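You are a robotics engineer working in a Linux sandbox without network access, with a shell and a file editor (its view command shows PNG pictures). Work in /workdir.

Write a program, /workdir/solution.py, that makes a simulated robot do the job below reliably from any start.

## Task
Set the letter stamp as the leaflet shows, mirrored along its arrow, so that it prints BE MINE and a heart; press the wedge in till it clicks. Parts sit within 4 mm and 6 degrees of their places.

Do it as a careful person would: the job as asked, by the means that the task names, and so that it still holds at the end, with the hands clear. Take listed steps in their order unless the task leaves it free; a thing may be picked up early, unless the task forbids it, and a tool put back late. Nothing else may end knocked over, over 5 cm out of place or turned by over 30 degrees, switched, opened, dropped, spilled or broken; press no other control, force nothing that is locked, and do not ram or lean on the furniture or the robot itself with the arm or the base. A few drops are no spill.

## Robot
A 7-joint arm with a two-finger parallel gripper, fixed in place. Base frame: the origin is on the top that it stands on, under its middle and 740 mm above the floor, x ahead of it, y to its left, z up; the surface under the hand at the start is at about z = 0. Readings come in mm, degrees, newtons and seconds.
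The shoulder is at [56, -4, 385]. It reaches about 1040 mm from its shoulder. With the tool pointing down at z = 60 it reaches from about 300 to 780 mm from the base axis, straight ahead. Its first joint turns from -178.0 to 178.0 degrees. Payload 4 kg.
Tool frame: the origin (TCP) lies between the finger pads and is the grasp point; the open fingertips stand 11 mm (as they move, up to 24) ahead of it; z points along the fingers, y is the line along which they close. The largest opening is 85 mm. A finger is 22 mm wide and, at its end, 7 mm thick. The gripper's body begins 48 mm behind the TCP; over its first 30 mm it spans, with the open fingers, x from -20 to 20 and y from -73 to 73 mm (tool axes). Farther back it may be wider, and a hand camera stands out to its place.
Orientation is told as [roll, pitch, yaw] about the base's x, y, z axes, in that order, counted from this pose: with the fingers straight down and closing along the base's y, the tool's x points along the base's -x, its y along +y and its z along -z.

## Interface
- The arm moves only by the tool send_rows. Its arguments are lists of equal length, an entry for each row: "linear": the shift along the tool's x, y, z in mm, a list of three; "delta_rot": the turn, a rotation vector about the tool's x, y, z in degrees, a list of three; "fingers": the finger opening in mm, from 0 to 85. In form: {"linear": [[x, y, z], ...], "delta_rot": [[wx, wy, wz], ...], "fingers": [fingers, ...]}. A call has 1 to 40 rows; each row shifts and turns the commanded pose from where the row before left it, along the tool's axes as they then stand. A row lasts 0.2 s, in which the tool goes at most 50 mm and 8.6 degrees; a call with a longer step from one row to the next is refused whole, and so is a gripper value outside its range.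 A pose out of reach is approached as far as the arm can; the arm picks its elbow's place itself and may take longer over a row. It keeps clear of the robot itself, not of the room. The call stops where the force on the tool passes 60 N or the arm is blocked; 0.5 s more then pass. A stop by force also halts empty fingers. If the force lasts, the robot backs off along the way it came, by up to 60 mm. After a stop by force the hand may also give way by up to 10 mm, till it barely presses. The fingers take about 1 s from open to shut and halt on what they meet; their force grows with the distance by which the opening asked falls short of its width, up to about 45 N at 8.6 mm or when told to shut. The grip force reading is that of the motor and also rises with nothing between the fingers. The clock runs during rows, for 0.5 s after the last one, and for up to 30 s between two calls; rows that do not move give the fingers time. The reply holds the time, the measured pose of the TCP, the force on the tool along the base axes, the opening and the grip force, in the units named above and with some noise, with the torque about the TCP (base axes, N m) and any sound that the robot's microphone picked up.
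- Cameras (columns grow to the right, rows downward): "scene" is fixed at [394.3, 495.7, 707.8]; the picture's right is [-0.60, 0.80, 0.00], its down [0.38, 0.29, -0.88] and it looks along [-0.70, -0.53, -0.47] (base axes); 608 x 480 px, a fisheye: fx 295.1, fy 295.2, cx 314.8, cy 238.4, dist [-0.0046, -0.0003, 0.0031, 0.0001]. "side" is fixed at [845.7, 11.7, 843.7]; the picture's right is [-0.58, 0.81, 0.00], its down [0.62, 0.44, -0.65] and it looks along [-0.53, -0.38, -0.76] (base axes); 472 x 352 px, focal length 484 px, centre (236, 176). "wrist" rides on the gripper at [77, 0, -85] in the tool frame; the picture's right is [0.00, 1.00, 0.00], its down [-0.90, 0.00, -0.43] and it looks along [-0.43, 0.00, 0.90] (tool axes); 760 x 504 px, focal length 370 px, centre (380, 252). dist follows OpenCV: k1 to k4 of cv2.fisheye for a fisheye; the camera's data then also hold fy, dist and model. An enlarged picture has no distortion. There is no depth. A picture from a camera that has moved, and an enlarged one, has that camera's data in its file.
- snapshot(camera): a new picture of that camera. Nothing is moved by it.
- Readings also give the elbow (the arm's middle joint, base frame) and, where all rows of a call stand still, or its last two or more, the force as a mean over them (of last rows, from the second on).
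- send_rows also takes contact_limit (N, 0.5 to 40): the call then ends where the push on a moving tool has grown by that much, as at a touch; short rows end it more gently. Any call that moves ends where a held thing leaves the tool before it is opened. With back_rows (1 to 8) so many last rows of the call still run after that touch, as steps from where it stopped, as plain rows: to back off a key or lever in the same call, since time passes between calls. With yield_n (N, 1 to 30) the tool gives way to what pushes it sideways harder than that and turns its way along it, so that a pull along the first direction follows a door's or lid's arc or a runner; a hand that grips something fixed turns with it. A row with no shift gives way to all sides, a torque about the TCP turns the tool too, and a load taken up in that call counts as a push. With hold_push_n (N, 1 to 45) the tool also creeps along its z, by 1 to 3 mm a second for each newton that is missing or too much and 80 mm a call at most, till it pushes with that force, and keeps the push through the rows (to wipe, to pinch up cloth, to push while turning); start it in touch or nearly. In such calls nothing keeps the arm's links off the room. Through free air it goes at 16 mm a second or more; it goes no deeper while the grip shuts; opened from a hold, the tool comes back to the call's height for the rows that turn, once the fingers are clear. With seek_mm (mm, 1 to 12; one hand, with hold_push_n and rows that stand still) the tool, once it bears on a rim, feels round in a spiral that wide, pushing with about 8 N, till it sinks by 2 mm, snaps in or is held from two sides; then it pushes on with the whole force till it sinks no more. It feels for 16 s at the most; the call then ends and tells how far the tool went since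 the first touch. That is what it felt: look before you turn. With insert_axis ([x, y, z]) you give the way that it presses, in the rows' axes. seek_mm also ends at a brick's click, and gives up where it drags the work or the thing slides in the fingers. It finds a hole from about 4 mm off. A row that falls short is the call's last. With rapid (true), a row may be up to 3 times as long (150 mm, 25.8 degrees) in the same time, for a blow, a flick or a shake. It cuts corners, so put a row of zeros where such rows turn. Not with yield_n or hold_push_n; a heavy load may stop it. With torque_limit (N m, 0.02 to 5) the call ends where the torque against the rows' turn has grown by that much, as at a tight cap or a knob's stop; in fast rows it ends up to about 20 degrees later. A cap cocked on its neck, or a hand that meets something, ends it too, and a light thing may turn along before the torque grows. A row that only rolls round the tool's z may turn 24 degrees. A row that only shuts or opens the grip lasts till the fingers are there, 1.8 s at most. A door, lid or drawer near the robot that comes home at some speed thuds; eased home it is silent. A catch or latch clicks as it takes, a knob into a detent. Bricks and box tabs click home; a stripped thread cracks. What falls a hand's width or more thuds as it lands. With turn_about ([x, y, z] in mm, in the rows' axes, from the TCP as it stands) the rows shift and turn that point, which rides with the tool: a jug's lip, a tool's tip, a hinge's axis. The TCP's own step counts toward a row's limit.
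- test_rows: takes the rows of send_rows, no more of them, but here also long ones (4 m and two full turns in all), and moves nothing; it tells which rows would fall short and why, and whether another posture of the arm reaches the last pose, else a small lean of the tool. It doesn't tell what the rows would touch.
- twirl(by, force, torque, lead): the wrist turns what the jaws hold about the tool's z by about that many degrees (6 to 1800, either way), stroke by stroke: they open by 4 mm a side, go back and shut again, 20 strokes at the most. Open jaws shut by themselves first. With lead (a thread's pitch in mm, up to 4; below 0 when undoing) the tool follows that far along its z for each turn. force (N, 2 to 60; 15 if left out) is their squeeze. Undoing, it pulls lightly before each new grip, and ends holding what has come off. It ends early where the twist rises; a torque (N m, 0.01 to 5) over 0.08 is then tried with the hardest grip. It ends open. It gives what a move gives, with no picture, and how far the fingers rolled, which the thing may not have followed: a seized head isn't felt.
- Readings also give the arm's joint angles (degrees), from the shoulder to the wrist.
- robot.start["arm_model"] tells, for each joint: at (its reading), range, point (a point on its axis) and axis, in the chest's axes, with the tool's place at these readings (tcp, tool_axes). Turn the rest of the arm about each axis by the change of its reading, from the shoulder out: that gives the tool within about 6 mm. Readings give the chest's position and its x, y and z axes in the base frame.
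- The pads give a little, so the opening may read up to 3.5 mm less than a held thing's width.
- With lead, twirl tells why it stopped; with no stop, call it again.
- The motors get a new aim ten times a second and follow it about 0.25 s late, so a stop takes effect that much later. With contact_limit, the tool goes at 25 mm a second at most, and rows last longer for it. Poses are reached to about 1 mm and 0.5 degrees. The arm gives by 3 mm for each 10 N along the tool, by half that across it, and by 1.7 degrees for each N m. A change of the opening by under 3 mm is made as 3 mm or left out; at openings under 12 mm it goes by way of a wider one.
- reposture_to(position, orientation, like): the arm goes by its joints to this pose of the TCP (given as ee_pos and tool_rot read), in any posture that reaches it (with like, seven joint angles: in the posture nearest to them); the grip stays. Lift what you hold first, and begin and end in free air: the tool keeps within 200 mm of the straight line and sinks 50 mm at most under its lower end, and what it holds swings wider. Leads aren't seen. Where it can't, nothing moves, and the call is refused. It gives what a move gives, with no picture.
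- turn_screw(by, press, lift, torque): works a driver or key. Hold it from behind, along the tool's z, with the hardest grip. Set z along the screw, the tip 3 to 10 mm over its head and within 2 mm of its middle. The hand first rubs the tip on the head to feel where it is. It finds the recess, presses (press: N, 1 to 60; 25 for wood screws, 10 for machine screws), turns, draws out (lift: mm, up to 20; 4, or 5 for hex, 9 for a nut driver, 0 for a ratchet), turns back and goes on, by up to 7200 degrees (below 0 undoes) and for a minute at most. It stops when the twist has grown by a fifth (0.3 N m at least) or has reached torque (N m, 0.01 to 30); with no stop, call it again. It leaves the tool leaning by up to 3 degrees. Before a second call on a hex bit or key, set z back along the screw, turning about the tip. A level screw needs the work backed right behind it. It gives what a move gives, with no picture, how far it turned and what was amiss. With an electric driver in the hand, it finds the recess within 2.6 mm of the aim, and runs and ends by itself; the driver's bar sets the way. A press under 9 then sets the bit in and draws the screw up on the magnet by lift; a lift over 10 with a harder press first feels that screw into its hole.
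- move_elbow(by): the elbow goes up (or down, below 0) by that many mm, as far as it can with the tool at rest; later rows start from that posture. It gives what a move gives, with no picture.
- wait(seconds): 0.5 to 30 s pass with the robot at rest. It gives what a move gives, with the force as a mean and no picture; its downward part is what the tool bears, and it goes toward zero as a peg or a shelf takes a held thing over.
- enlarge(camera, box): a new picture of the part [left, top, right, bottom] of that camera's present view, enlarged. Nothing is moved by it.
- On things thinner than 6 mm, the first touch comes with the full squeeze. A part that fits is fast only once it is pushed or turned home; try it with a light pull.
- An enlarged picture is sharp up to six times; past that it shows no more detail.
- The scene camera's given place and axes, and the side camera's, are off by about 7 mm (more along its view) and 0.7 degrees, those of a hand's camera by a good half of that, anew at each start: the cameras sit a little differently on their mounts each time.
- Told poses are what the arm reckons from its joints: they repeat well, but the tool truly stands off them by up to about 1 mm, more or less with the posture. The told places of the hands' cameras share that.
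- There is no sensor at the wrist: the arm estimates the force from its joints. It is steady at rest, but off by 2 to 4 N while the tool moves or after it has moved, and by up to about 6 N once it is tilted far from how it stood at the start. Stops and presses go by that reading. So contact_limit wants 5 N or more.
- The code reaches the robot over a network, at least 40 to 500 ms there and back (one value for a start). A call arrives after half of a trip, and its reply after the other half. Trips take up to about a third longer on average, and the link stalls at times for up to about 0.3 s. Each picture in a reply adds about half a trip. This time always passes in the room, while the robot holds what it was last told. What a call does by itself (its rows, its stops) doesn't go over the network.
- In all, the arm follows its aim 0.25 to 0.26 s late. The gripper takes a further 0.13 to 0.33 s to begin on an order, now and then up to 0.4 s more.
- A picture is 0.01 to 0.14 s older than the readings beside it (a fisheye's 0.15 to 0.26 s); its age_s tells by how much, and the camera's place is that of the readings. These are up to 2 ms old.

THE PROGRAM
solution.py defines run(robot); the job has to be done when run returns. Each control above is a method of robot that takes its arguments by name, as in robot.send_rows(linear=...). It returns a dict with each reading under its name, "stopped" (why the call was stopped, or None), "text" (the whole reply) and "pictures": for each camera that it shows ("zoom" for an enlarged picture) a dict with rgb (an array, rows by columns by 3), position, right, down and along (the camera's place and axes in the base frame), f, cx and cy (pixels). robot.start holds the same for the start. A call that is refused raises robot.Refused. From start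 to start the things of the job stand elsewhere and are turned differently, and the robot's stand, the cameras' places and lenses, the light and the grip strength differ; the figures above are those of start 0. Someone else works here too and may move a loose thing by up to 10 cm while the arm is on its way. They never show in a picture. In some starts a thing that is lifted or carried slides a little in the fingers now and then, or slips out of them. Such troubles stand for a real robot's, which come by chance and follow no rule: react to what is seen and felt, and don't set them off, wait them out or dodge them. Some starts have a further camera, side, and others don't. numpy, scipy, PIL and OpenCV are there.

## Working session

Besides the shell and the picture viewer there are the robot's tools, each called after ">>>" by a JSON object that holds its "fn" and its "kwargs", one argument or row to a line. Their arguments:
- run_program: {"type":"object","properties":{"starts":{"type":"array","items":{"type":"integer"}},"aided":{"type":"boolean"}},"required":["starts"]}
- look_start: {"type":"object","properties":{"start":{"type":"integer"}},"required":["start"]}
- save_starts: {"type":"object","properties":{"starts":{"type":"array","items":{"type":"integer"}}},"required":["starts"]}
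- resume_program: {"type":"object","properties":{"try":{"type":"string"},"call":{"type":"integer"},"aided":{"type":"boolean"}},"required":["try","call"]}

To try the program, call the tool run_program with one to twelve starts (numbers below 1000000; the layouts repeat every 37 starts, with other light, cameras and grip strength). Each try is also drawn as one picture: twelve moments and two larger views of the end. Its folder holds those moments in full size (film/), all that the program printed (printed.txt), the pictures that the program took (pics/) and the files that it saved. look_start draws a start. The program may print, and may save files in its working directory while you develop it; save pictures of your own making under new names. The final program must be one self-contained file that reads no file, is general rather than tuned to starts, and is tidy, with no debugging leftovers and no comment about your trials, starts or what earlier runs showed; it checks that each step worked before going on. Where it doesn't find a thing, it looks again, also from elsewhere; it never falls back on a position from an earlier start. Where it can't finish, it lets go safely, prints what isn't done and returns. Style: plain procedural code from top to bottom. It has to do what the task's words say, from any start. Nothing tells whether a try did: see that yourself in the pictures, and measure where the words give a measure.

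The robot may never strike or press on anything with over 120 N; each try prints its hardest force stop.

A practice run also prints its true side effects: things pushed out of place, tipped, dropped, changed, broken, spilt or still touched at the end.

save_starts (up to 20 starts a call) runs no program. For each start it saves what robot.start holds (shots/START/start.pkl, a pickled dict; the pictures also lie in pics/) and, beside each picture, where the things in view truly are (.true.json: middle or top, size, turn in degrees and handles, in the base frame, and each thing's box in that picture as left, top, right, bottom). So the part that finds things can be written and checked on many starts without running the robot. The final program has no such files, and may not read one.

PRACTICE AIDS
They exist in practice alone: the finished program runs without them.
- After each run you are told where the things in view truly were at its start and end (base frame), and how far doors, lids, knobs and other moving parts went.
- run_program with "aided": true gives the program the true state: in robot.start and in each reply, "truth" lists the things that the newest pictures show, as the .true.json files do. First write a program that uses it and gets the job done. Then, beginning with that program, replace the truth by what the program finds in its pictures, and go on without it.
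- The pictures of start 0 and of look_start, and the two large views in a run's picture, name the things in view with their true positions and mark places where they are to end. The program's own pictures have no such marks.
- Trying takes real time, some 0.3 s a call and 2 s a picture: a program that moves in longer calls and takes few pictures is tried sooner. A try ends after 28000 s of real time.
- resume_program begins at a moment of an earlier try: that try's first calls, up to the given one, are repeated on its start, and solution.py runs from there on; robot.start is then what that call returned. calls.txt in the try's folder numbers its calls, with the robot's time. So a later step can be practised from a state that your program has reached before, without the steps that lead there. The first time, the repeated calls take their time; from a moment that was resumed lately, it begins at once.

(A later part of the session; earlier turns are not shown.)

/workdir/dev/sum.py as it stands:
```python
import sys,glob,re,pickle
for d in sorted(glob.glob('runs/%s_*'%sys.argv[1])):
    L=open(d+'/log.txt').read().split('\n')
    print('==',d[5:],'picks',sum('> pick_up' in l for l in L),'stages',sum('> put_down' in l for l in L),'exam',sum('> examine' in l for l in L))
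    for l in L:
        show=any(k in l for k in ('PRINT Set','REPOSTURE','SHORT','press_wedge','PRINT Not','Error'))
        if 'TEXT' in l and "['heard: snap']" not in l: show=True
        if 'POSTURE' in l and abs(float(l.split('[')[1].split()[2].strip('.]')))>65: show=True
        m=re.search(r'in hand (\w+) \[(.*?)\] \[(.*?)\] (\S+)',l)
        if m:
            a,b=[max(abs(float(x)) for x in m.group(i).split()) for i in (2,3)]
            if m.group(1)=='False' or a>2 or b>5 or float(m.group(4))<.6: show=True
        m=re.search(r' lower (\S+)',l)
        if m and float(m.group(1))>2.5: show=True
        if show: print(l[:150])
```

>>> {"fn": "run_program", "kwargs": {
  "starts": [27,35,8,5,29,16],
  "aided": true
}}

```text
start 27: the program ran to its end; ended at 1749 s after 1315 calls; force stops 0; side effects: none; picture: runs/039_start27/film.png
truly, at the start (base frame, mm): letter b block middle [65.0, 353.0, 20.0], turned 44.0 degrees; letter e block middle [263.0, 196.0, 20.0], turned -43.0 degrees; dark spacer block middle [620.0, 193.0, 18.0], turned 86.0 degrees; letter m block middle [570.0, 317.0, 20.0], turned -75.0 degrees; letter i block middle [433.0, 264.0, 20.0], turned -162.0 degrees; letter n block middle [82.0, 477.0, 17.0], turned 47.0 degrees; letter e block middle [327.0, 452.0, 20.0], turned -37.0 degrees; heart block middle [649.0, 458.0, 20.0], turned 25.0 degrees; yellow wedge middle [378.0, 230.0, 14.0], turned 143.0 degrees; letter o block middle [212.0, 425.0, 20.0], turned -10.0 degrees; stamp holder middle [379.0, 325.0, 17.0], turned 0.0 degrees; letter stamp leaflet middle [351.0, 600.0, 133.0], turned 0.0 degrees; green project board middle [377.0, 325.0, 4.0], turned 0.0 degrees
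truly, at the end (base frame, mm): letter b block middle [459.0, 325.0, 26.0], turned 0.0 degrees; letter e block middle [439.0, 325.0, 26.0], turned 0.0 degrees; dark spacer block middle [423.0, 325.0, 24.0], turned 180.0 degrees; letter m block middle [401.0, 325.0, 26.0], turned 0.0 degrees; letter i block middle [380.0, 326.0, 26.0], turned 180.0 degrees; letter n block middle [362.0, 325.0, 26.0], turned 0.0 degrees; letter e block middle [341.0, 326.0, 26.0], turned 0.0 degrees; heart block middle [318.0, 326.0, 26.0], turned 0.0 degrees; yellow wedge middle [296.0, 326.0, 25.0], turned 0.0 degrees; stamp holder middle [380.0, 325.0, 17.0], turned 0.0 degrees; green project board middle [377.0, 325.0, 4.0], turned 0.0 degrees; letter o block middle [212.0, 425.0, 20.0], turned -10.0 degrees; letter l block middle [622.0, 230.0, 20.0], turned 12.0 degrees; letter stamp leaflet middle [351.0, 600.0, 133.0], turned 0.0 degrees
Setback: the B slipped out of the fingers
Setback: the holder is no longer where it was
Setback: the E slipped out of the fingers
Setback: the E slipped out of the fingers
Setback: the E slipped out of the fingers
Setback: the E slipped out of the fingers
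The stamp is set, and its wedge has clicked home.
row 9 cpu 89

start 35: the program ran to its end; ended at 2436 s after 1690 calls; force stops 0; side effects: none; picture: runs/039_start35/film.png
truly, at the start (base frame, mm): letter b block middle [649.0, 299.0, 11.0], turned -21.0 degrees; letter e block middle [273.0, -26.0, 20.0], turned 20.0 degrees; dark spacer block middle [356.0, -280.0, 18.0], turned -107.0 degrees; letter m block middle [486.0, -93.0, 20.0], turned 21.0 degrees; letter i block middle [719.0, 143.0, 20.0], turned 14.0 degrees; letter n block middle [462.0, 158.0, 20.0], turned -8.0 degrees; letter e block middle [655.0, 96.0, 20.0], turned 35.0 degrees; heart block middle [284.0, -197.0, 20.0], turned -50.0 degrees; yellow wedge middle [506.0, 202.0, 14.0], turned 149.0 degrees; letter stamp leaflet middle [672.0, -161.0, 133.0], turned -136.0 degrees; stamp holder middle [457.0, -3.0, 17.0], turned -135.0 degrees; green project board middle [458.0, -2.0, 4.0], turned -135.0 degrees; letter l block middle [218.0, -108.0, 20.0], turned -123.0 degrees; letter o block middle [646.0, 44.0, 20.0], turned -145.0 degrees
truly, at the end (base frame, mm): letter b block middle [401.0, -59.0, 26.0], turned -135.0 degrees; letter e block middle [415.0, -45.0, 26.0], turned -135.0 degrees; dark spacer block middle [426.0, -34.0, 24.0], turned 45.0 degrees; letter m block middle [442.0, -18.0, 26.0], turned -135.0 degrees; letter i block middle [457.0, -3.0, 26.0], turned 45.0 degrees; letter n block middle [470.0, 9.0, 26.0], turned -135.0 degrees; letter e block middle [484.0, 24.0, 26.0], turned -135.0 degrees; heart block middle [500.0, 41.0, 26.0], turned -135.0 degrees; yellow wedge middle [516.0, 56.0, 25.0], turned -135.0 degrees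; stamp holder middle [457.0, -3.0, 17.0], turned -135.0 degrees; green project board middle [458.0, -2.0, 4.0], turned -135.0 degrees; letter o block middle [646.0, 44.0, 20.0], turned -145.0 degrees; letter l block middle [218.0, -108.0, 20.0], turned -123.0 degrees; letter stamp leaflet middle [672.0, -161.0, 133.0], turned -136.0 degrees
Setback: the E slipped out of the fingers
Setback: the holder is no longer where it was
Setback: the E slipped out of the fingers
Setback: the E slipped out of the fingers
Setback: there is no clear way for the hand
Setback: the E slipped out of the fingers
Setback: there is no clear way for the hand
Setback: the wedge slipped out of the fingers
Setback: the wedge is not to be found
Setback: the fingers did not get hold of the I
Setback: the wedge is not to be found
The stamp is set, and its wedge has clicked home.
row 9 cpu 144

start 8: the program ran to its end; ended at 1042 s after 830 calls; force stops 0; side effects: none; picture: runs/039_start8/film.png
truly, at the start (base frame, mm): letter b block middle [511.0, 237.0, 20.0], turned 28.0 degrees; letter e block middle [430.0, 76.0, 20.0], turned -68.0 degrees; dark spacer block middle [350.0, -179.0, 18.0], turned 130.0 degrees; letter m block middle [553.0, -76.0, 20.0], turned 67.0 degrees; letter i block middle [751.0, 311.0, 17.0], turned -37.0 degrees; letter n block middle [527.0, 297.0, 12.0], turned -106.0 degrees; letter e block middle [599.0, 27.0, 20.0], turned 143.0 degrees; heart block middle [264.0, -96.0, 20.0], turned 133.0 degrees; yellow wedge middle [495.0, 165.0, 14.0], turned -164.0 degrees; letter stamp leaflet middle [689.0, -139.0, 133.0], turned -135.0 degrees; stamp holder middle [528.0, 68.0, 17.0], turned -135.0 degrees; letter l block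 middle [288.0, -37.0, 20.0], turned -123.0 degrees; green project board middle [529.0, 69.0, 4.0], turned -135.0 degrees
truly, at the end (base frame, mm): letter b block middle [472.0, 12.0, 26.0], turned -135.0 degrees; letter e block middle [555.0, 95.0, 26.0], turned -135.0 degrees; dark spacer block middle [497.0, 37.0, 24.0], turned -135.0 degrees; letter m block middle [513.0, 53.0, 26.0], turned -135.0 degrees; letter i block middle [528.0, 68.0, 26.0], turned 45.0 degrees; letter n block middle [540.0, 80.0, 26.0], turned -135.0 degrees; letter e block middle [486.0, 25.0, 26.0], turned -135.0 degrees; heart block middle [572.0, 112.0, 26.0], turned -134.0 degrees; yellow wedge middle [587.0, 127.0, 25.0], turned 45.0 degrees; stamp holder middle [528.0, 68.0, 17.0], turned -135.0 degrees; green project board middle [529.0, 69.0, 4.0], turned -135.0 degrees; letter o block middle [716.0, 115.0, 20.0], turned -145.0 degrees; letter l block middle [289.0, -37.0, 20.0], turned -123.0 degrees; letter stamp leaflet middle [689.0, -139.0, 133.0], turned -135.0 degrees
Setback: the I slipped out of the fingers
Setback: the E slipped out of the fingers
Setback: the heart slipped out of the fingers
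The stamp is set, and its wedge has clicked home.
row 9 cpu 49

start 5: the program ran to its end; ended at 1109 s after 793 calls; force stops 0; side effects: none; picture: runs/039_start5/film.png
truly, at the start (base frame, mm): letter b block middle [589.0, 443.0, 11.0], turned -48.0 degrees; letter e block middle [451.0, 253.0, 20.0], turned -44.0 degrees; dark spacer block middle [322.0, -76.0, 18.0], turned 8.0 degrees; letter m block middle [404.0, -5.0, 20.0], turned -100.0 degrees; letter i block middle [519.0, 228.0, 20.0], turned 177.0 degrees; letter n block middle [547.0, 280.0, 20.0], turned -17.0 degrees; letter e block middle [633.0, 155.0, 20.0], turned 85.0 degrees; heart block middle [385.0, 217.0, 16.0], turned 146.0 degrees; yellow wedge middle [601.0, 313.0, 14.0], turned -105.0 degrees
truly, at the end (base frame, mm): letter b block middle [472.0, 83.0, 26.0], turned -135.0 degrees; letter e block middle [485.0, 97.0, 26.0], turned -135.0 degrees; dark spacer block middle [497.0, 108.0, 24.0], turned 45.0 degrees; letter m block middle [513.0, 124.0, 26.0], turned -135.0 degrees; letter i block middle [528.0, 138.0, 26.0], turned -135.0 degrees; letter n block middle [540.0, 151.0, 26.0], turned -135.0 degrees; letter e block middle [555.0, 165.0, 26.0], turned -135.0 degrees; heart block middle [571.0, 182.0, 26.0], turned -135.0 degrees; yellow wedge middle [587.0, 197.0, 25.0], turned -134.0 degrees; stamp holder middle [528.0, 138.0, 17.0], turned -135.0 degrees; green project board middle [529.0, 140.0, 4.0], turned -135.0 degrees; letter o block middle [716.0, 186.0, 20.0], turned -145.0 degrees; letter stamp leaflet middle [746.0, -19.0, 133.0], turned -134.0 degrees; letter l block middle [288.0, 34.0, 20.0], turned -123.0 degrees
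Setback: the E slipped out of the fingers
The stamp is set, and its wedge has clicked home.
row 9 cpu 48

start 29: the program ran to its end; ended at 1546 s after 1045 calls; force stops 0; side effects: none; picture: runs/039_start29/film.png
truly, at the start (base frame, mm): letter b block middle [625.0, 369.0, 17.0], turned -84.0 degrees; letter e block middle [436.0, 146.0, 20.0], turned 177.0 degrees; dark spacer block middle [332.0, 118.0, 18.0], turned 162.0 degrees; letter m block middle [422.0, -108.0, 20.0], turned 130.0 degrees; letter i block middle [727.0, 218.0, 20.0], turned -129.0 degrees; letter n block middle [694.0, 279.0, 20.0], turned -168.0 degrees; letter e block middle [511.0, 18.0, 20.0], turned 174.0 degrees; heart block middle [373.0, -200.0, 20.0], turned -52.0 degrees; yellow wedge middle [446.0, 238.0, 14.0], turned -19.0 degrees
truly, at the end (base frame, mm): letter b block middle [401.0, 12.0, 26.0], turned -135.0 degrees; letter e block middle [415.0, 26.0, 26.0], turned -135.0 degrees; dark spacer block middle [426.0, 37.0, 24.0], turned 45.0 degrees; letter m block middle [442.0, 53.0, 26.0], turned -135.0 degrees; letter i block middle [457.0, 68.0, 26.0], turned -135.0 degrees; letter n block middle [469.0, 80.0, 26.0], turned -135.0 degrees; letter e block middle [484.0, 95.0, 26.0], turned -135.0 degrees; heart block middle [500.0, 111.0, 26.0], turned -135.0 degrees; yellow wedge middle [516.0, 127.0, 25.0], turned 45.0 degrees; stamp holder middle [457.0, 68.0, 17.0], turned -135.0 degrees; green project board middle [458.0, 69.0, 4.0], turned -135.0 degrees; letter o block middle [646.0, 115.0, 20.0], turned -145.0 degrees; letter l block middle [218.0, -37.0, 20.0], turned -123.0 degrees; letter stamp leaflet middle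 [616.0, -150.0, 133.0], turned -137.0 degrees
Setback: the B slipped out of the fingers
Setback: there is no clear way for the hand
Setback: there is no clear way for the hand
Setback: the B slipped out of the fingers
Setback: the B slipped out of the fingers
Setback: the spacer slipped out of the fingers
The stamp is set, and its wedge has clicked home.
row 9 cpu 73

start 16: the program ran to its end; ended at 1524 s after 1159 calls; force stops 0; side effects: none; picture: runs/039_start16/film.png
truly, at the start (base frame, mm): letter b block middle [425.0, -743.0, 11.0], turned -126.0 degrees; letter e block middle [113.0, -334.0, 20.0], turned -83.0 degrees; dark spacer block middle [-3.0, -248.0, 18.0], turned -111.0 degrees; letter m block middle [86.0, -602.0, 20.0], turned -52.0 degrees; letter i block middle [339.0, -546.0, 20.0], turned -149.0 degrees; letter n block middle [333.0, -756.0, 20.0], turned 21.0 degrees; letter e block middle [151.0, -650.0, 20.0], turned -152.0 degrees; heart block middle [-120.0, -405.0, 20.0], turned 11.0 degrees; yellow wedge middle [247.0, -545.0, 14.0], turned 165.0 degrees; letter l block middle [34.0, -288.0, 20.0], turned 147.0 degrees; stamp holder middle [139.0, -528.0, 17.0], turned 135.0 degrees; green project board middle [140.0, -529.0, 4.0], turned 135.0 degrees; letter stamp leaflet middle [-21.0, -746.0, 133.0], turned 134.0 degrees; letter o block middle [186.0, -716.0, 20.0], turned 125.0 degrees
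truly, at the end (base frame, mm): letter b block middle [83.0, -472.0, 26.0], turned 135.0 degrees; letter e block middle [166.0, -555.0, 26.0], turned 135.0 degrees; dark spacer block middle [108.0, -497.0, 24.0], turned -45.0 degrees; letter m block middle [124.0, -513.0, 26.0], turned 135.0 degrees; letter i block middle [139.0, -527.0, 26.0], turned -45.0 degrees; letter n block middle [151.0, -540.0, 26.0], turned 135.0 degrees; letter e block middle [96.0, -486.0, 26.0], turned 135.0 degrees; heart block middle [182.0, -571.0, 26.0], turned 135.0 degrees; yellow wedge middle [198.0, -586.0, 25.0], turned 135.0 degrees; stamp holder middle [139.0, -527.0, 17.0], turned 135.0 degrees; green project board middle [140.0, -529.0, 4.0], turned 135.0 degrees; letter o block middle [186.0, -716.0, 20.0], turned 125.0 degrees; letter l block middle [34.0, -288.0, 20.0], turned 147.0 degrees; letter stamp leaflet middle [-21.0, -746.0, 133.0], turned 134.0 degrees
Setback: the spacer slipped out of the fingers
Setback: the spacer slipped out of the fingers
Setback: the wedge slipped out of the fingers
Setback: the holder is no longer where it was
The stamp is set, and its wedge has clicked home.
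row 9 cpu 68
```

```bash
cd /workdir && ls && cat build.sh && wc -l src/*.py && python3 dev/sum.py 039 | head -120
```

```text
build.sh
cal.pkl
dev
mont.py
pics
pure.py
rel.pkl
runs
shots
solution.py
src
start0
t1.py
t2.py
t3.py
t4.py
t5.py
tab.py
cd /workdir; cat src/a_things.py src/b_arm.py src/c_see.py src/d_parts.py src/e_handle.py > pure.py
if [ "$1" = pure ]; then cp pure.py solution.py; else cat pure.py src/h_log.py > solution.py; fi
python3 -c "import pure"
  227 src/a_things.py
  280 src/b_arm.py
  406 src/c_see.py
  301 src/d_parts.py
  661 src/e_handle.py
   42 src/h_collect.py
   93 src/h_log.py
   11 src/h_stress.py
    9 src/h_stress2.py
 2030 total
== 039_start16 picks 22 stages 10 exam 27
 407.6 #296   lower 3.3 [2.7, -0.8, 6.5] None
 486.5 #357   PRINT Setback: TEST DROP spacer [-25.7  -3.7  -1.4]
 490.5 #359  PRINT Setback: the spacer slipped out of the fingers
 603.5 #447   PRINT Setback: TEST DROP spacer [31.5 -4.4  8.8]
 607.3 #449  PRINT Setback: the spacer slipped out of the fingers
 738.2 #542   in hand True [-2.3 -0.   2.4] [ 0.1 -0.2 -0.2] 0.96 30.0
1014.6 #756   lower 3.6 [1.4, 0.4, 4.2] None
1161.8 #872   PRINT Setback: TEST DROP wedge [-9.  -4.9 -2.8]
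1165.6 #874  PRINT Setback: the wedge slipped out of the fingers
1290.6 #972  PRINT Setback: TEST HOLDER [-30.7   8.5]
1299.1 #978  PRINT Setback: the holder is no longer where it was
== 039_start27 picks 23 stages 8 exam 44
 233.5 #178   PRINT Setback: TEST DROP B [0.7 0.3 6.4]
 237.2 #180  PRINT Setback: the B slipped out of the fingers
 394.5 #305  PRINT Setback: TEST HOLDER [ 13.  -11.2]
 398.3 #308  PRINT Setback: the holder is no longer where it was
 648.9 #504   PRINT Setback: TEST DROP E [4.2 1.6 1.9]
 652.8 #506  PRINT Setback: the E slipped out of the fingers
 800.7 #611   in hand True [ 0.2 -0.   2.6] [-0.  -2.7 -0. ] 0.77 30.0
 841.0 #643   in hand True [-0.3 -0.  -0.1] [-0.  -2.   0.1] 0.52 30.0
1075.4 #817  PRINT Setback: the E slipped out of the fingers
1277.7 #951  PRINT Setback: the E slipped out of the fingers
1332.8 #992   PRINT Setback: TEST DROP E [-0.6  1.8 -3.2]
1336.5 #994  PRINT Setback: the E slipped out of the fingers
1487.5 #1101   lower 2.7 [-0.2, 0.8, -0.2] stopped in row 3: the force on the tool changed by as much as was asked; the commanded pose now lies on the
1714.6 #1284  > press_wedge 
== 039_start29 picks 22 stages 10 exam 26
 310.6 #213   PRINT Setback: TEST DROP B [-52.6  15.    2.9]
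 314.4 #215  PRINT Setback: the B slipped out of the fingers
 350.6 #239  PRINT Setback: there is no clear way for the hand
 355.7 #242  REPOSTURE [ -1.  29. -16.  88.   9.  64. 112.] [ 12.  17.   2. 110.  -1.  34.   1.]
 490.0 #320  PRINT Setback: there is no clear way for the hand
 495.5 #323  REPOSTURE [ -41.   25.  -52.  115.    9.   24. -153.] [  9.  17.  -1. 110.  -0.  33.   0.]
 522.0 #332    lower 2.7 [-1.1, -1.0, 1.5] None
 589.7 #377   PRINT Setback: TEST DROP B [ 15.1 -20.7   7.9]
 593.6 #379  PRINT Setback: the B slipped out of the fingers
 671.5 #434  PRINT Setback: the B slipped out of the fingers
 846.2 #556   lower 3.5 [0.5, 4.4, 6.2] None
 883.8 #584   PRINT Setback: TEST DROP spacer [-18.6  15.3   2.3]
 887.6 #586  PRINT Setback: the spacer slipped out of the fingers
1196.7 #792   lower 2.7 [-2.9, 0.4, 7.8] None
1198.4 #795   in hand True [ 0.2 -0.   2.1] [ 0.   0.1 -0. ] 0.79 29.9
== 039_start35 picks 27 stages 13 exam 55
 307.6 #216   in hand True [-0.2 -0.   2.4] [ 0.   3.5 -0. ] 0.95 30.1
 469.1 #331   in hand True [0.7 0.1 2.8] [-0.  -2.5 -0. ] 0.70 30.1
 523.5 #370   PRINT Setback: TEST DROP E [20.8  7.4  7.2]
 527.5 #372  PRINT Setback: the E slipped out of the fingers
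 608.4 #428  PRINT Setback: TEST HOLDER [-13.7   5.1]
 618.4 #434  PRINT Setback: the holder is no longer where it was
 956.1 #666   PRINT Setback: TEST DROP E [ 12.2 -15.6   1.3]
 960.1 #668  PRINT Setback: the E slipped out of the fingers
1023.6 #710  PRINT Setback: the E slipped out of the fingers
1130.0 #777  PRINT Setback: there is no clear way for the hand
1132.4 #778  PRINT Setback: the E slipped out of the fingers
1138.1 #781  REPOSTURE [ -6.  49.  -0.  56.  -8. 104. -18.] [ -1.  17.  -1. 110.   1.  34.  -0.]
1389.5 #942   lower 2.8 [1.6, 3.6, 6.7] None
1593.0 #1091  PRINT Setback: there is no clear way for the hand
1600.7 #1094  REPOSTURE [-10.  50. -10.  56.  -3. 103. -22.] [ -1.  17.  -1. 110.   1.  33.  -1.]
1777.3 #1210   lower 2.9 [1.3, 4.6, 8.7] None
1944.5 #1331   PRINT Setback: TEST DROP wedge [-1.6  0.6 -0.2]
1948.4 #1333  PRINT Setback: the wedge slipped out of the fingers
2012.0 #1390  PRINT Setback: the wedge is not to be found
2110.1 #1454  PRINT Setback: the fingers did not get hold of the I
2223.3 #1537  PRINT Setback: the wedge is not to be found
2322.1 #1601   in hand False [0. 0. 0.] [0. 0. 0.] 0.31 20.0
2329.3 #1605   lower 8.1 [1.6, 0.8, 1.8] stopped in row 3: the force on the tool changed by as much as was asked; the commanded pose now lies on the r
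== 039_start5 picks 16 stages 6 exam 21
 363.3 #254   lower 3.4 [3.6, 2.5, 7.2] None
 401.6 #280   PRINT Setback: TEST DROP E [13.5 -0.1  7. ]
 405.5 #282  PRINT Setback: the E slipped out of the fingers
 641.7 #454   lower 2.6 [0.6, 0.5, 5.6] None
 667.8 #474  PRINT Setback: TEST HOLDER [0.5 3.4]
 726.0 #517   lower 3.2 [0.8, -0.4, 5.6] None
 892.4 #631   lower 2.9 [0.2, 2.1, 6.0] None
== 039_start8 picks 17 stages 6 exam 23
 352.7 #279   lower 2.6 [0.6, 3.5, 3.6] None
 443.4 #346   PRINT Setback: TEST DROP I [-17.1  -5.2   0.7]
 447.1 #348  PRINT Setback: the I slipped out of the fingers
 638.1 #502   lower 3.8 [0.9, 2.9, 5.5] None
 678.0 #534   lower 3.4 [-1.6, -1.4, 9.6] None
 681.0 #537   PRINT Setback: TEST DROP E [-6.9  2.2  5.7]
 684.7 #539  PRINT Setback: the E slipped out of the fingers
 804.7 #635   in hand True [0.1 0.  0.1] [-0.   4.7  0. ] 0.30 30.0
 841.1 #664   in hand True [-0.4  0.3  1. ] [-0.1 -1.7  0.1] 0.40 30.0
 886.1 #700   PRINT Setback: TEST DROP heart [1.4 0.6 3. ]
 889.6 #702  PRINT Setback: the heart slipped out of the fingers
1009.8 #800   in hand True [0.1 0.1 2.4] [-0. -0. -0.] 0.73 20.0
```

```bash
cd /workdir && cat src/a_things.py src/b_arm.py
```

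```text
"""Sets the letter stamp to print BE MINE and a heart, then presses its wedge home.

Poses are 4 x 4 matrices, lengths are in mm and angles in degrees. The holder's frame lies on the
table, with x against its arrow and y toward the leaflet. A part's frame has x across its letter,
y up its letter and z out of its face, so a part that is set has the holder's axes.
"""
import itertools
import re

import cv2
import numpy as np
from numpy.linalg import inv, norm
from scipy.ndimage import gaussian_filter1d
from scipy.optimize import least_squares
from scipy.spatial.transform import Rotation

# ------------------------------------------------------------------------------------ the things

ORDER = ["B", "E", "spacer", "M", "I", "N", "E", "heart", "wedge"]
SIZES = {"B": (21, 30, 24), "E": (18, 30, 24), "M": (31, 30, 24), "I": (11, 30, 24),
         "N": (24, 30, 24), "heart": (28, 30, 24), "L": (16, 30, 24), "O": (26, 30, 24),
         "spacer": (14, 30, 20), "wedge": (12, 20, 22)}
RELIEF = 2
GLYPHS = {
    "B": [[(-6.8, 9.8), (-8.1, 7.4), (-8.1, 4.8), (-7.1, 2.8), (-5.1, 1.1), (-7.8, -0.6),
           (-8.9, -3.2), (-8.9, -5.9), (-7.8, -8.8), (-6.4, -10.3), (-3.4, -11.4), (9, -11.4),
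           (9, -7.5), (6.8, -7.4), (6.8, 7.4), (9, 7.5), (9, 11.4), (-3.1, 11.4), (-4.9, 10.9)],
          [(-4.1, -3), (-2.7, -1.6), (2.3, -1.6), (2.3, -7.3), (-2.7, -7.3), (-4.3, -5.2)],
          [(-3.3, 6.4), (-1.6, 7.4), (2.3, 7.4), (2.3, 2.2), (-2, 2.2), (-3.6, 4.1)]],
    "E": [[(7.3, 11.4), (-6.7, 11.4), (-6.9, 4.8), (-4.3, 4.6), (-3, 7.5), (1.6, 7.5), (1.6, 2.1),
           (-6, 2.1), (-6, -1.8), (1.6, -1.8), (1.6, -7.4), (-3.3, -7.4), (-4.3, -4.4),
           (-7.2, -4.6), (-6.7, -11.4), (7.3, -11.4), (7.3, -7.5), (5.6, -7.3), (5.6, 7.3),
           (7.3, 7.5)]],
    "M": [[(13.9, 11.4), (7.3, 11.4), (0, -2.6), (-7.3, 11.4), (-13.9, 11.4), (-13.9, 7.5),
           (-11.3, 7.2), (-11.3, -7.2), (-13.6, -7.6), (-13.6, -11.4), (-5, -11.4), (-5, -7.6),
           (-7, -7.2), (-7, 1.4), (-1.2, -9.5), (1.2, -9.5), (7, 1.4), (7, -7.2), (5, -7.6),
           (5, -11.4), (13.6, -11.4), (13.6, -7.6), (11.3, -7.2), (11.3, 7.2), (13.9, 7.5)]],
    "I": [[(4, 11.4), (-4, 11.4), (-4, 7.6), (-2, 7.3), (-2, -7.3), (-4, -7.6), (-4, -11.4),
           (4, -11.4), (4, -7.6), (2, -7.3), (2, 7.3), (4, 7.6)]],
    "N": [[(-10.3, 11.4), (-10.3, 7.6), (-8.3, 7.2), (-8.3, -11.4), (-5.9, -11.4), (4.4, 2.5),
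           (4.4, -7.2), (1.9, -7.6), (1.9, -11.4), (9.9, -11.4), (9.9, -7.6), (7.9, -7.2),
           (7.9, 7.2), (10.2, 7.6), (10.2, 11.4), (5.3, 11.4), (-4.4, -1.7), (-4.4, 7.2),
           (-1.8, 7.6), (-1.8, 11.4)]],
    "heart": [[(0, 5.5), (-3.3, 8.9), (-6.5, 10.1), (-9, 9.5), (-11.4, 6.7), (-11.8, 3.7),
               (-10.9, 0.7), (-8.6, -2.5), (0, -11.3), (8.6, -2.5), (10.9, 0.7), (11.8, 3.7),
               (11.4, 6.7), (9, 9.5), (6.5, 10.1), (3.3, 8.9)]],
    "L": [[(-1, 11.4), (-1, 7.6), (1.2, 7.2), (1.2, -7.3), (-3, -7.3), (-3.5, -3.2), (-6.4, -3.4),
           (-6, -11.4), (6.3, -11.4), (6.3, -7.6), (4.7, -7.2), (4.7, 7.2), (6.3, 7.6),
           (6.3, 11.4)]],
    "O": [[(11.5 * np.cos(a), 11.5 * np.sin(a)) for a in np.radians(range(0, 360, 20))],
          [(6.8 * np.cos(a), -7.4 * np.sin(a)) for a in np.radians(range(0, 360, 30))]],
}
BOARD_X, BOARD_Y, BOARD_TOP = 320, 140, 8
HOLDER_X, HOLDER_Y, HOLDER_TOP = 103.7, 33.2, 25
CHANNEL_X, CHANNEL_Y, CHANNEL_FLOOR = 89.8, 15.5, 14
ARROW = [(89.8, -27.2), (89.8, -22.9), (67.7, -22.9), (67.7, -19.8), (57.2, -25.1), (67.7, -30.3),
         (67.7, -27.2)]
LEAFLET_X, LEAFLET_LENGTH, LEAFLET_LEAN = 210, 297, 63
BOARD_HUES = (-0.23, 0.13)
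UP = np.array([0, 0, 1])

UPPER_ARM, FOREARM, HAND = 420.8, 314.3, 309.5
LEAST_LIFT, LEAST_BEND = 8, 14
PAD = 11
CAMERA_PLACE, CAMERA_TILT, CAMERA_F, PICTURE = (77, 0, -85), 25.5, 369.9, (760, 504)


class Setback(Exception):
    """A step did not work; the job goes on from a fresh look."""


class OutOfSight(Setback):
    """The camera cannot be brought to see a place."""


# -------------------------------------------------------------------------------------- geometry

def frame(rotation=np.eye(3), position=(0, 0, 0)):
    pose = np.eye(4)
    pose[:3, :3], pose[:3, 3] = rotation, position
    return pose


def shift(x=0, y=0, z=0):
    return frame(position=(x, y, z))


def turn(x=0, y=0, z=0):
    """The pose that is turned by this rotation vector."""
    return frame(cv2.Rodrigues(np.radians([x, y, z], dtype=float))[0])


def turn_of(pose):
    """The rotation vector of a pose."""
    return Rotation.from_matrix(pose[..., :3, :3]).as_rotvec(degrees=True)


def yaw_of(pose):
    return np.degrees(np.arctan2(pose[1, 0], pose[0, 0]))


def unit(vectors):
    return vectors / np.maximum(norm(vectors, axis=-1, keepdims=True), 1e-9)


def carry(pose, points):
    """Points that are given in the pose's frame, as seen from outside it."""
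    return np.asarray(points, float) @ pose[:3, :3].T + pose[:3, 3]


def nudged(poses, steps):
    """The poses, shifted and turned about their own origins along the base's axes."""
    result = poses.copy()
    result[..., :3, 3] += steps[..., :3]
    turns = Rotation.from_rotvec(steps[..., 3:], degrees=True).as_matrix()
    result[..., :3, :3] = turns @ poses[..., :3, :3]
    return result


def apart(first, second):
    """The distance and the angle between two poses."""
    between = inv(first) @ second
    cosine = np.clip((np.trace(between) - 2) / 2, -1, 1)
    return norm(between[:3, 3]), np.degrees(np.arccos(cosine))


def squared(pose, direction):
    """The pose, turned about its origin till its nearest axis lies along the direction."""
    cosines = direction @ pose[:3, :3]
    nearest = np.abs(cosines).argmax()
    across = np.cross(pose[:3, nearest] * np.sign(cosines[nearest]), direction)
    return nudged(pose, np.r_[0, 0, 0, unit(across) * np.degrees(np.arcsin(norm(across)))])


def box(pose, xs, ys, zs):
    """A box, as its middle's pose and its half sizes, from its extents in the given frame."""
    extents = np.array([xs, ys, zs], float)
    return pose @ shift(*extents.mean(1)), np.ptp(extents, axis=1) / 2


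def stacked(boxes):
    return np.array([pose for pose, _ in boxes]), np.array([half for _, half in boxes])


def clearance(poses, riding, standing):
    """The least gap, up to 30, between boxes that ride on any of the poses and standing boxes.

    Where boxes overlap, it is below 0.
    """
    own, own_half = stacked(riding)
    own = (np.array(poses)[:, None] @ own).reshape(-1, 4, 4)
    own_half = np.tile(own_half, (len(poses), 1))
    other, other_half = stacked(standing)
    offsets = own[:, None, :3, 3] - other[:, :3, 3]
    outside = np.abs(np.einsum("bji,abj->abi", other[:, :3, :3], offsets)) - other_half
    i, j = np.nonzero(norm(np.maximum(outside, 0), axis=2) < norm(own_half, axis=1)[:, None] + 30)
    first, second = own[i, :3, :3], other[j, :3, :3]
    sides = [first.transpose(0, 2, 1), second.transpose(0, 2, 1)]
    crossed = unit(np.cross(sides[0][:, :, None], sides[1][:, None])).reshape(-1, 9, 3)
    axes = np.concatenate(sides + [crossed], axis=1)
    gaps = (np.abs(axes @ offsets[i, j, :, None]) - np.abs(axes @ first) @ own_half[i, :, None]
            - np.abs(axes @ second) @ other_half[j, :, None])
    return np.where(norm(axes, axis=2) > 0.5, gaps[..., 0], -np.inf).max(axis=1).min(initial=30)


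def hidden(eye, points, boxes):
    """Tells for each point whether one of the boxes lies between the eye and it."""
    result = np.zeros(len(points), bool)
    for pose, half in boxes:
        start = (eye - pose[:3, 3]) @ pose[:3, :3]
        rays = pose[:3, :3].T @ (points - eye).T + 1e-9
        near, far = (-half - start)[:, None] / rays, (half - start)[:, None] / rays
        enters, leaves = np.minimum(near, far).max(0), np.maximum(near, far).min(0)
        result |= (enters < leaves) & (enters < 1) & (leaves > 0)
    return result


# ---------------------------------------------------------------------------------------- models

def sample_edges(edges, step, hollow=()):
    """Points along edges that are given by their two ends and the normals of their two faces.

    An edge shows where one of its faces does, and a hollow edge only where both do.
    """
    samples = []
    for index, (start, end, faces) in enumerate([*edges, *hollow]):
        span = np.subtract(end, start)
        count = max(1, round(norm(span) / step))
        for share in (np.arange(count) + 0.5) / count:
            samples.append((start + span * (0.05 + 0.9 * share), unit(span), faces,
                            1 if index < len(edges) else 2))
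    return dict(zip(("points", "directions", "normals", "needed"), map(np.array, zip(*samples))))


def outline(corners, z):
    """The edges of a level figure."""
    return [((*corners[i - 1], z), (*corner, z), [(0, 0, 1)] * 2)
            for i, corner in enumerate(corners)]


def solid(levels):
    """The faces and edges of a solid whose sections are rectangles (z, half x, half y)."""
    rings = [[(x, -y, z), (x, y, z), (-x, y, z), (-x, -y, z)] for z, x, y in levels]
    faces = [rings[0][::-1], rings[-1]]
    for low, high in zip(rings, rings[1:]):
        faces += [[low[i - 1], low[i], high[i], high[i - 1]] for i in range(4)]
    shared = {}
    for face in faces:
        normal = unit(np.cross(np.subtract(face[1], face[0]), np.subtract(face[2], face[1])))
        for i in range(4):
            shared.setdefault(tuple(sorted([face[i - 1], face[i]])), []).append(normal)
    edges = [(*ends, normals) for ends, normals in shared.items()]
    return np.array(faces, float), edges


def holder_model():
    """The edges of the holder's body, of its arrow and of the clips that take the wedge."""
    bevel = 0.5
    levels = [(z, HOLDER_X, HOLDER_Y) for z in (BOARD_TOP + bevel, HOLDER_TOP - bevel)]
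    edges = solid(levels)[1] + outline(ARROW, HOLDER_TOP)
    for side in (-1, 1):
        clip = [(-CHANNEL_X, 10.6), (-78.9, 10.6), (-78.9, 15.3), (-CHANNEL_X, 15.3)]
        edges += outline([(x, side * y) for x, y in clip], HOLDER_TOP - bevel)
    return sample_edges(edges, 2.5)


HOLDER_EDGES = holder_model()


# --------------------------------------------------------------------------------------- the arm

DOWN = turn(y=180)
HOME = shift(480, 0, 310) @ turn(y=-20) @ turn(z=180) @ DOWN
CAMERA = shift(*CAMERA_PLACE) @ turn(y=-CAMERA_TILT) @ turn(z=90)


def tip_of(opening):
    """How far the fingertips stand ahead of the TCP."""
    return np.sqrt(57.5 ** 2 - (37 - (85 - np.clip(opening, 0, 85)) / 2) ** 2) - 33


def hand_boxes(opening, narrowest=None, pose=np.eye(4)):
    """The boxes of the hand, with the room that its fingers need to shut to the narrowest."""
    half, tip = opening / 2, tip_of(opening)
    inner = half if narrowest is None else narrowest / 2
    end = max(tip, tip_of(2 * inner))
    boxes = [box(pose, (-20, 20), (-64 - opening / 9, 64 + opening / 9), (-100, -45)),
             box(pose, (-56, 97), (-17, 17), (-120, -88)),
             box(pose, (35, 80), (-47, 47), (-165, -138)),
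             box(pose, (-45, 45), (-45, 45), (-HAND - 45, -100))]
    for side in (-1, 1):
        for x, y, z in [(PAD, (inner, half + 7.5), (tip - 38, end)),
                        (PAD, (half + 4, half + 14), (tip - 38, tip - 5)),
                        (16, (half + 2, half + 32), (tip - 62, tip - 36)),
                        (20, (10, half + 10), (-60, tip - 45))]:
            boxes.append(box(pose, (-x, x), side * np.array(y), z))
    return boxes


def part_box(kind, pose, margin=0):
    return pose, np.array(SIZES[kind]) / 2 + margin


def holder_boxes(pose, margin=0):
    x, y, z = HOLDER_X + margin, HOLDER_Y + margin, (0, HOLDER_TOP + margin)
    boxes = [box(pose, (-x, x), (-y, y), (0, CHANNEL_FLOOR))]
    for side in (-1, 1):
        boxes.append(box(pose, (-x, x), (side * CHANNEL_Y, side * y), z))
        boxes.append(box(pose, (side * CHANNEL_X, side * x), (-y, y), z))
    return boxes


def tall_boxes(job):
    """The robot's own stand and, once they are found, the leaflet and the wall behind it."""
    base = np.eye(4)
    boxes = [box(base, (-100, 148), (-155, 235), (0, 108)),
             box(base, (0, 120), (-60, 60), (0, 450)),
             box(base, (-90, -20), (137, 207), (0, 1200))]
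    if "leaflet" in job:
        sheet = job["leaflet"] @ turn(x=LEAFLET_LEAN)
        width = job["leaflet_width"]
        boxes.append(box(sheet, (-width, width), (-5, LEAFLET_LENGTH + 7), (-60, 4)))
        boxes.append(box(job["leaflet"], (-width, width), (60, 160), (0, 120)))
        boxes.append(box(job["leaflet"], (-900, 900), (170, 400), (0, 1200)))
    return boxes


def board_box(job, margin=0, bottom=0):
    x, y = BOARD_X + margin, BOARD_Y + margin
    return box(job["board"], (-x, x), (-y, y), (bottom, BOARD_TOP))


def room_boxes(job, without=None):
    """Everything that the hand has to keep off; till the holder is found, all that is low."""
    level = 0 if "holder" in job else 270
    boxes = tall_boxes(job) + [box(np.eye(4), (-2000, 2000), (-2000, 2000), (-100, level))]
    if "holder" in job:
        boxes += [board_box(job)] + holder_boxes(job["holder"])
    return boxes + [part_box(part["kind"], part["pose"], 1)
                    for part in job["parts"] if part is not without]


def joints_for(job, pose):
    """The joint angles for a pose of the tool, with the elbow up; None if it is out of reach."""
    wrist = pose[:3, 3] - HAND * pose[:3, 2] - job["shoulder"]
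    span, out = norm(wrist), norm(wrist[:2])
    if not 265 < span < 721 or out < 130:
        return None
    elbow = np.arccos((span ** 2 - UPPER_ARM ** 2 - FOREARM ** 2) / (2 * UPPER_ARM * FOREARM))
    lift = np.arctan2(out, wrist[2]) - np.arctan2(FOREARM * np.sin(elbow),
                                                  UPPER_ARM + FOREARM * np.cos(elbow))
    swing, lift, elbow = np.degrees([np.arctan2(wrist[1], wrist[0]), lift, elbow])
    hand = turn(y=-lift - elbow) @ turn(z=-swing) @ pose
    twist, bend, roll = np.degrees([np.arctan2(-hand[1, 2], hand[0, 2]),
                                    np.arccos(np.clip(hand[2, 2], -1, 1)),
                                    np.arctan2(hand[2, 1], hand[2, 0])])
    if bend < LEAST_BEND and abs(hand[1, 2]) < 0.15:
        twist, bend, roll = np.degrees([0, np.arcsin(hand[0, 2]),
                                        np.arctan2(hand[1, 0], -hand[1, 1])])
    elif not LEAST_BEND < bend < 110 or abs(twist) > 125:
        return None
    return np.array([swing, lift, 0, elbow, twist, bend, roll])


def bent(job, pose):
    """Tells whether the wrist is bent enough at this pose to turn the tool freely."""
    joints = joints_for(job, pose)
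    return joints is not None and joints[5] > LEAST_BEND


def reachable(job, poses):
    """Tells whether the arm reaches the poses with ease, and none is like one that has failed."""
    for pose in poses:
        joints = joints_for(job, pose)
        if joints is None or joints[1] < LEAST_LIFT or abs(joints[6]) > 160:
            return False
        if any(np.less(apart(pose, other), (60, 25)).all() for other in job["barred"]):
            return False
    return True


def whim(job):
    """Chance that is mixed into choices after setbacks, so that a new try is not the same."""
    return job["random"].normal() * 0.5 * min(job["setbacks"], 3)


def take_reading(job, reply):
    """Notes the tool's pose, and whether the wedge was heard to snap in or to pop out again."""
    for sound in re.findall("snap|click|pop", str(reply.get("heard"))):
        job["clicked"] = sound != "pop"
    rotation = Rotation.from_euler("xyz", reply["tool_rot"], degrees=True).as_matrix()
    job["reply"], job["tool"] = reply, frame(rotation @ DOWN[:3, :3], reply["ee_pos"])


def send(job, poses, step=40, rest=2, **options):
    """Leads the commanded pose through the poses; returns why it stopped short, or None."""
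    rows, aim = [], job["aim"]
    for pose in poses:
        distance, angle = apart(aim, pose)
        count = int(max(distance / step, angle / 8)) + 1
        stride, twist = (pose[:3, 3] - aim[:3, 3]) / count, turn_of(inv(aim) @ pose) / count
        for _ in range(count):
            along = stride @ aim[:3, :3]
            aim = aim @ shift(*along) @ turn(*twist)
            rows.append((along.tolist(), twist.tolist(), aim))
    rows += [([0, 0, 0], [0, 0, 0], aim)] * rest
    for first in range(0, len(rows), 40):
        linear, twists, aims = zip(*rows[first:first + 40])
        reply = job["robot"].send_rows(linear=list(linear), delta_rot=list(twists),
                                       fingers=[job["fingers"]] * len(linear), **options)
        take_reading(job, reply)
        distance, angle = apart(aims[-1], job["tool"])
        reached = distance < 1.5 and angle < 1 and not reply["stopped"]
        job["aim"] = aims[-1] if reached else job["tool"]
        check_hold(job)
        if reply["stopped"] or distance > 12 or angle > 5:
            job["stuck"] = not reply["stopped"]
            return reply["stopped"] or "the arm fell short of its aim"
    return None


def check_hold(job):
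    """Notices a part that has left the fingers."""
    part = job["held"]
    if part and job["reply"]["opening"] < part["width"] - 6:
        job["held"], job["barred"] = None, []
        job["doubts"].append(carry(job["tool"], part["in_hand"][:3, 3]) * (1, 1, 0))
        raise Setback(f"the {part['kind']} slipped out of the fingers")


def glide(job, poses, **options):
    """Like send, where nothing should be met."""
    stopped = send(job, poses, **options)
    if stopped:
        raise Setback(stopped)


def set_fingers(job, opening):
    if opening != job["fingers"]:
        job["fingers"] = opening
        send(job, [], rest=1)
        send(job, [], rest=2)


def trim(job, goal):
    """Takes out what is left between the tool's measured pose and the goal."""
    for _ in range(2):
        distance, angle = apart(job["tool"], goal)
        if distance > 0.3 or angle > 0.25:
            send(job, [job["aim"] @ inv(job["tool"]) @ goal])


def curve(start, goal, long_way, bulge, power):
    """Poses from start to goal that bulge out of the straight line and turn early or late."""
    between = goal[:3, :3] @ start[:3, :3].T
    spin = np.degrees(np.arctan2(between[1, 0] - between[0, 1], between[0, 0] + between[1, 1]))
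    spin -= np.copysign(360, spin) * long_way
    lean = turn_of(inv(start) @ turn(z=-spin) @ goal)
    stride = goal[:3, 3] - start[:3, 3]
    count = int(max((norm(stride) + 2 * norm(bulge)) / 30, (abs(spin) + norm(lean)) / 7)) + 1
    poses = []
    for share in np.arange(1, count + 1) / count:
        pose = turn(z=spin * share ** power) @ start @ turn(*lean * share ** power)
        pose[:3, 3] = start[:3, 3] + stride * share + bulge * np.sin(np.pi * share)
        poses.append(pose)
    return poses


def followable(job, roll, poses):
    """Tells whether the arm can go through the poses without a joint's end or a flip."""
    if not all(bent(job, pose) for pose in poses):
        return False
    joints = np.array([joints_for(job, pose) for pose in poses])
    rolls = np.abs(np.unwrap([roll, *joints[:, 6]], period=360))[1:]
    return (rolls[-1] < 180 and rolls.max() <= max(168, rolls[0] + 10)
            and joints[:, 1].min() > min(LEAST_LIFT, joints[0, 1] - 3))


def way_up(job, pose):
    """Poses from this one straight up, till the wrist is well bent."""
    poses = [pose]
    while len(poses) < 10 and not bent(job, shift(z=-8) @ poses[-1]):
        poses.append(shift(z=20) @ poses[-1])
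    return poses if bent(job, poses[-1]) else [pose]


def route(job, goal):
    """A clear way from the present pose to the goal, or None."""
    rise, descent, room = way_up(job, job["aim"]), way_up(job, goal)[::-1], room_boxes(job)
    start, end = rise[-1], descent[0]
    riding = hand_boxes(job["reply"]["opening"])
    if job["held"]:
        riding.append(part_box(job["held"]["kind"], job["held"]["in_hand"]))
    wanted = min(10, clearance([job["aim"], goal], riding, room) - 0.5)
    joints = job["reply"]["joint angles"]
    roll = joints[6] + joints[4] * (not bent(job, job["aim"]))
    for attempt in range(240):
        bulge = job["random"].normal(size=3) * min(attempt // 2 * 4, 130)
        bulge[2] = min(abs(bulge[2]), max(0, 330 - max(start[2, 3], end[2, 3])))
        power = 1 if attempt < 20 else job["random"].uniform(0.6, 2.5)
        middle = curve(start, end, attempt % 2, bulge, power)
        poses = rise[1:] + middle + descent[1:]
        if followable(job, roll, middle) and clearance(poses, riding, room) > wanted:
            return poses
    return None


def raise_elbow(job):
    """Brings the elbow back up, for it wanders sideways as the tool turns."""
    if abs(job["reply"]["joint angles"][2]) > 12 and bent(job, job["aim"]):
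        take_reading(job, job["robot"].move_elbow(by=300))
        job["aim"] = job["tool"]
        check_hold(job)


def travel(job, goal):
    """Takes the tool to a pose through free air; if that fails, the pose is barred for a while."""
    job["barred"].append(goal)
    job["stuck"], poses = True, route(job, goal)
    if poses is None:
        raise Setback("there is no clear way for the hand")
    job["stuck"] = False
    turning = max(i for i, pose in enumerate(poses, 1) if bent(job, pose))
    for first in range(0, turning, 11):
        glide(job, poses[first:min(first + 11, turning)], rest=0)
        raise_elbow(job)
    glide(job, poses[turning:])
    job["barred"].pop()


def mend_posture(job):
    """Brings the arm back to its usual posture, high over the table, if it is stuck or twisted."""
    _, lift, swivel, _, twist, _, _ = job["reply"]["joint angles"]
    flipped = bent(job, job["aim"]) and abs(twist - joints_for(job, job["aim"])[4]) > 110
    if not (job["stuck"] or flipped or lift < 0 or abs(swivel) > 65):
        return
    swing = bearing(job, job.get("board", job["aim"])[:3, 3])
    home = shift(*job["shoulder"][:2]) @ turn(z=swing) @ HOME
    send(job, [shift(z=max(0, 220 - job["aim"][2, 3])) @ job["aim"]], step=20)
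    send(job, [frame(job["aim"][:3, :3], home[:3, 3])], step=20)
    angles = Rotation.from_matrix((home @ DOWN)[:3, :3]).as_euler("xyz", degrees=True)
    job["stuck"] = False
    take_reading(job, job["robot"].reposture_to(position=home[:3, 3].tolist(),
                                                orientation=angles.tolist(),
                                                like=joints_for(job, home).tolist()))
    job["aim"] = job["tool"]
    check_hold(job)
```

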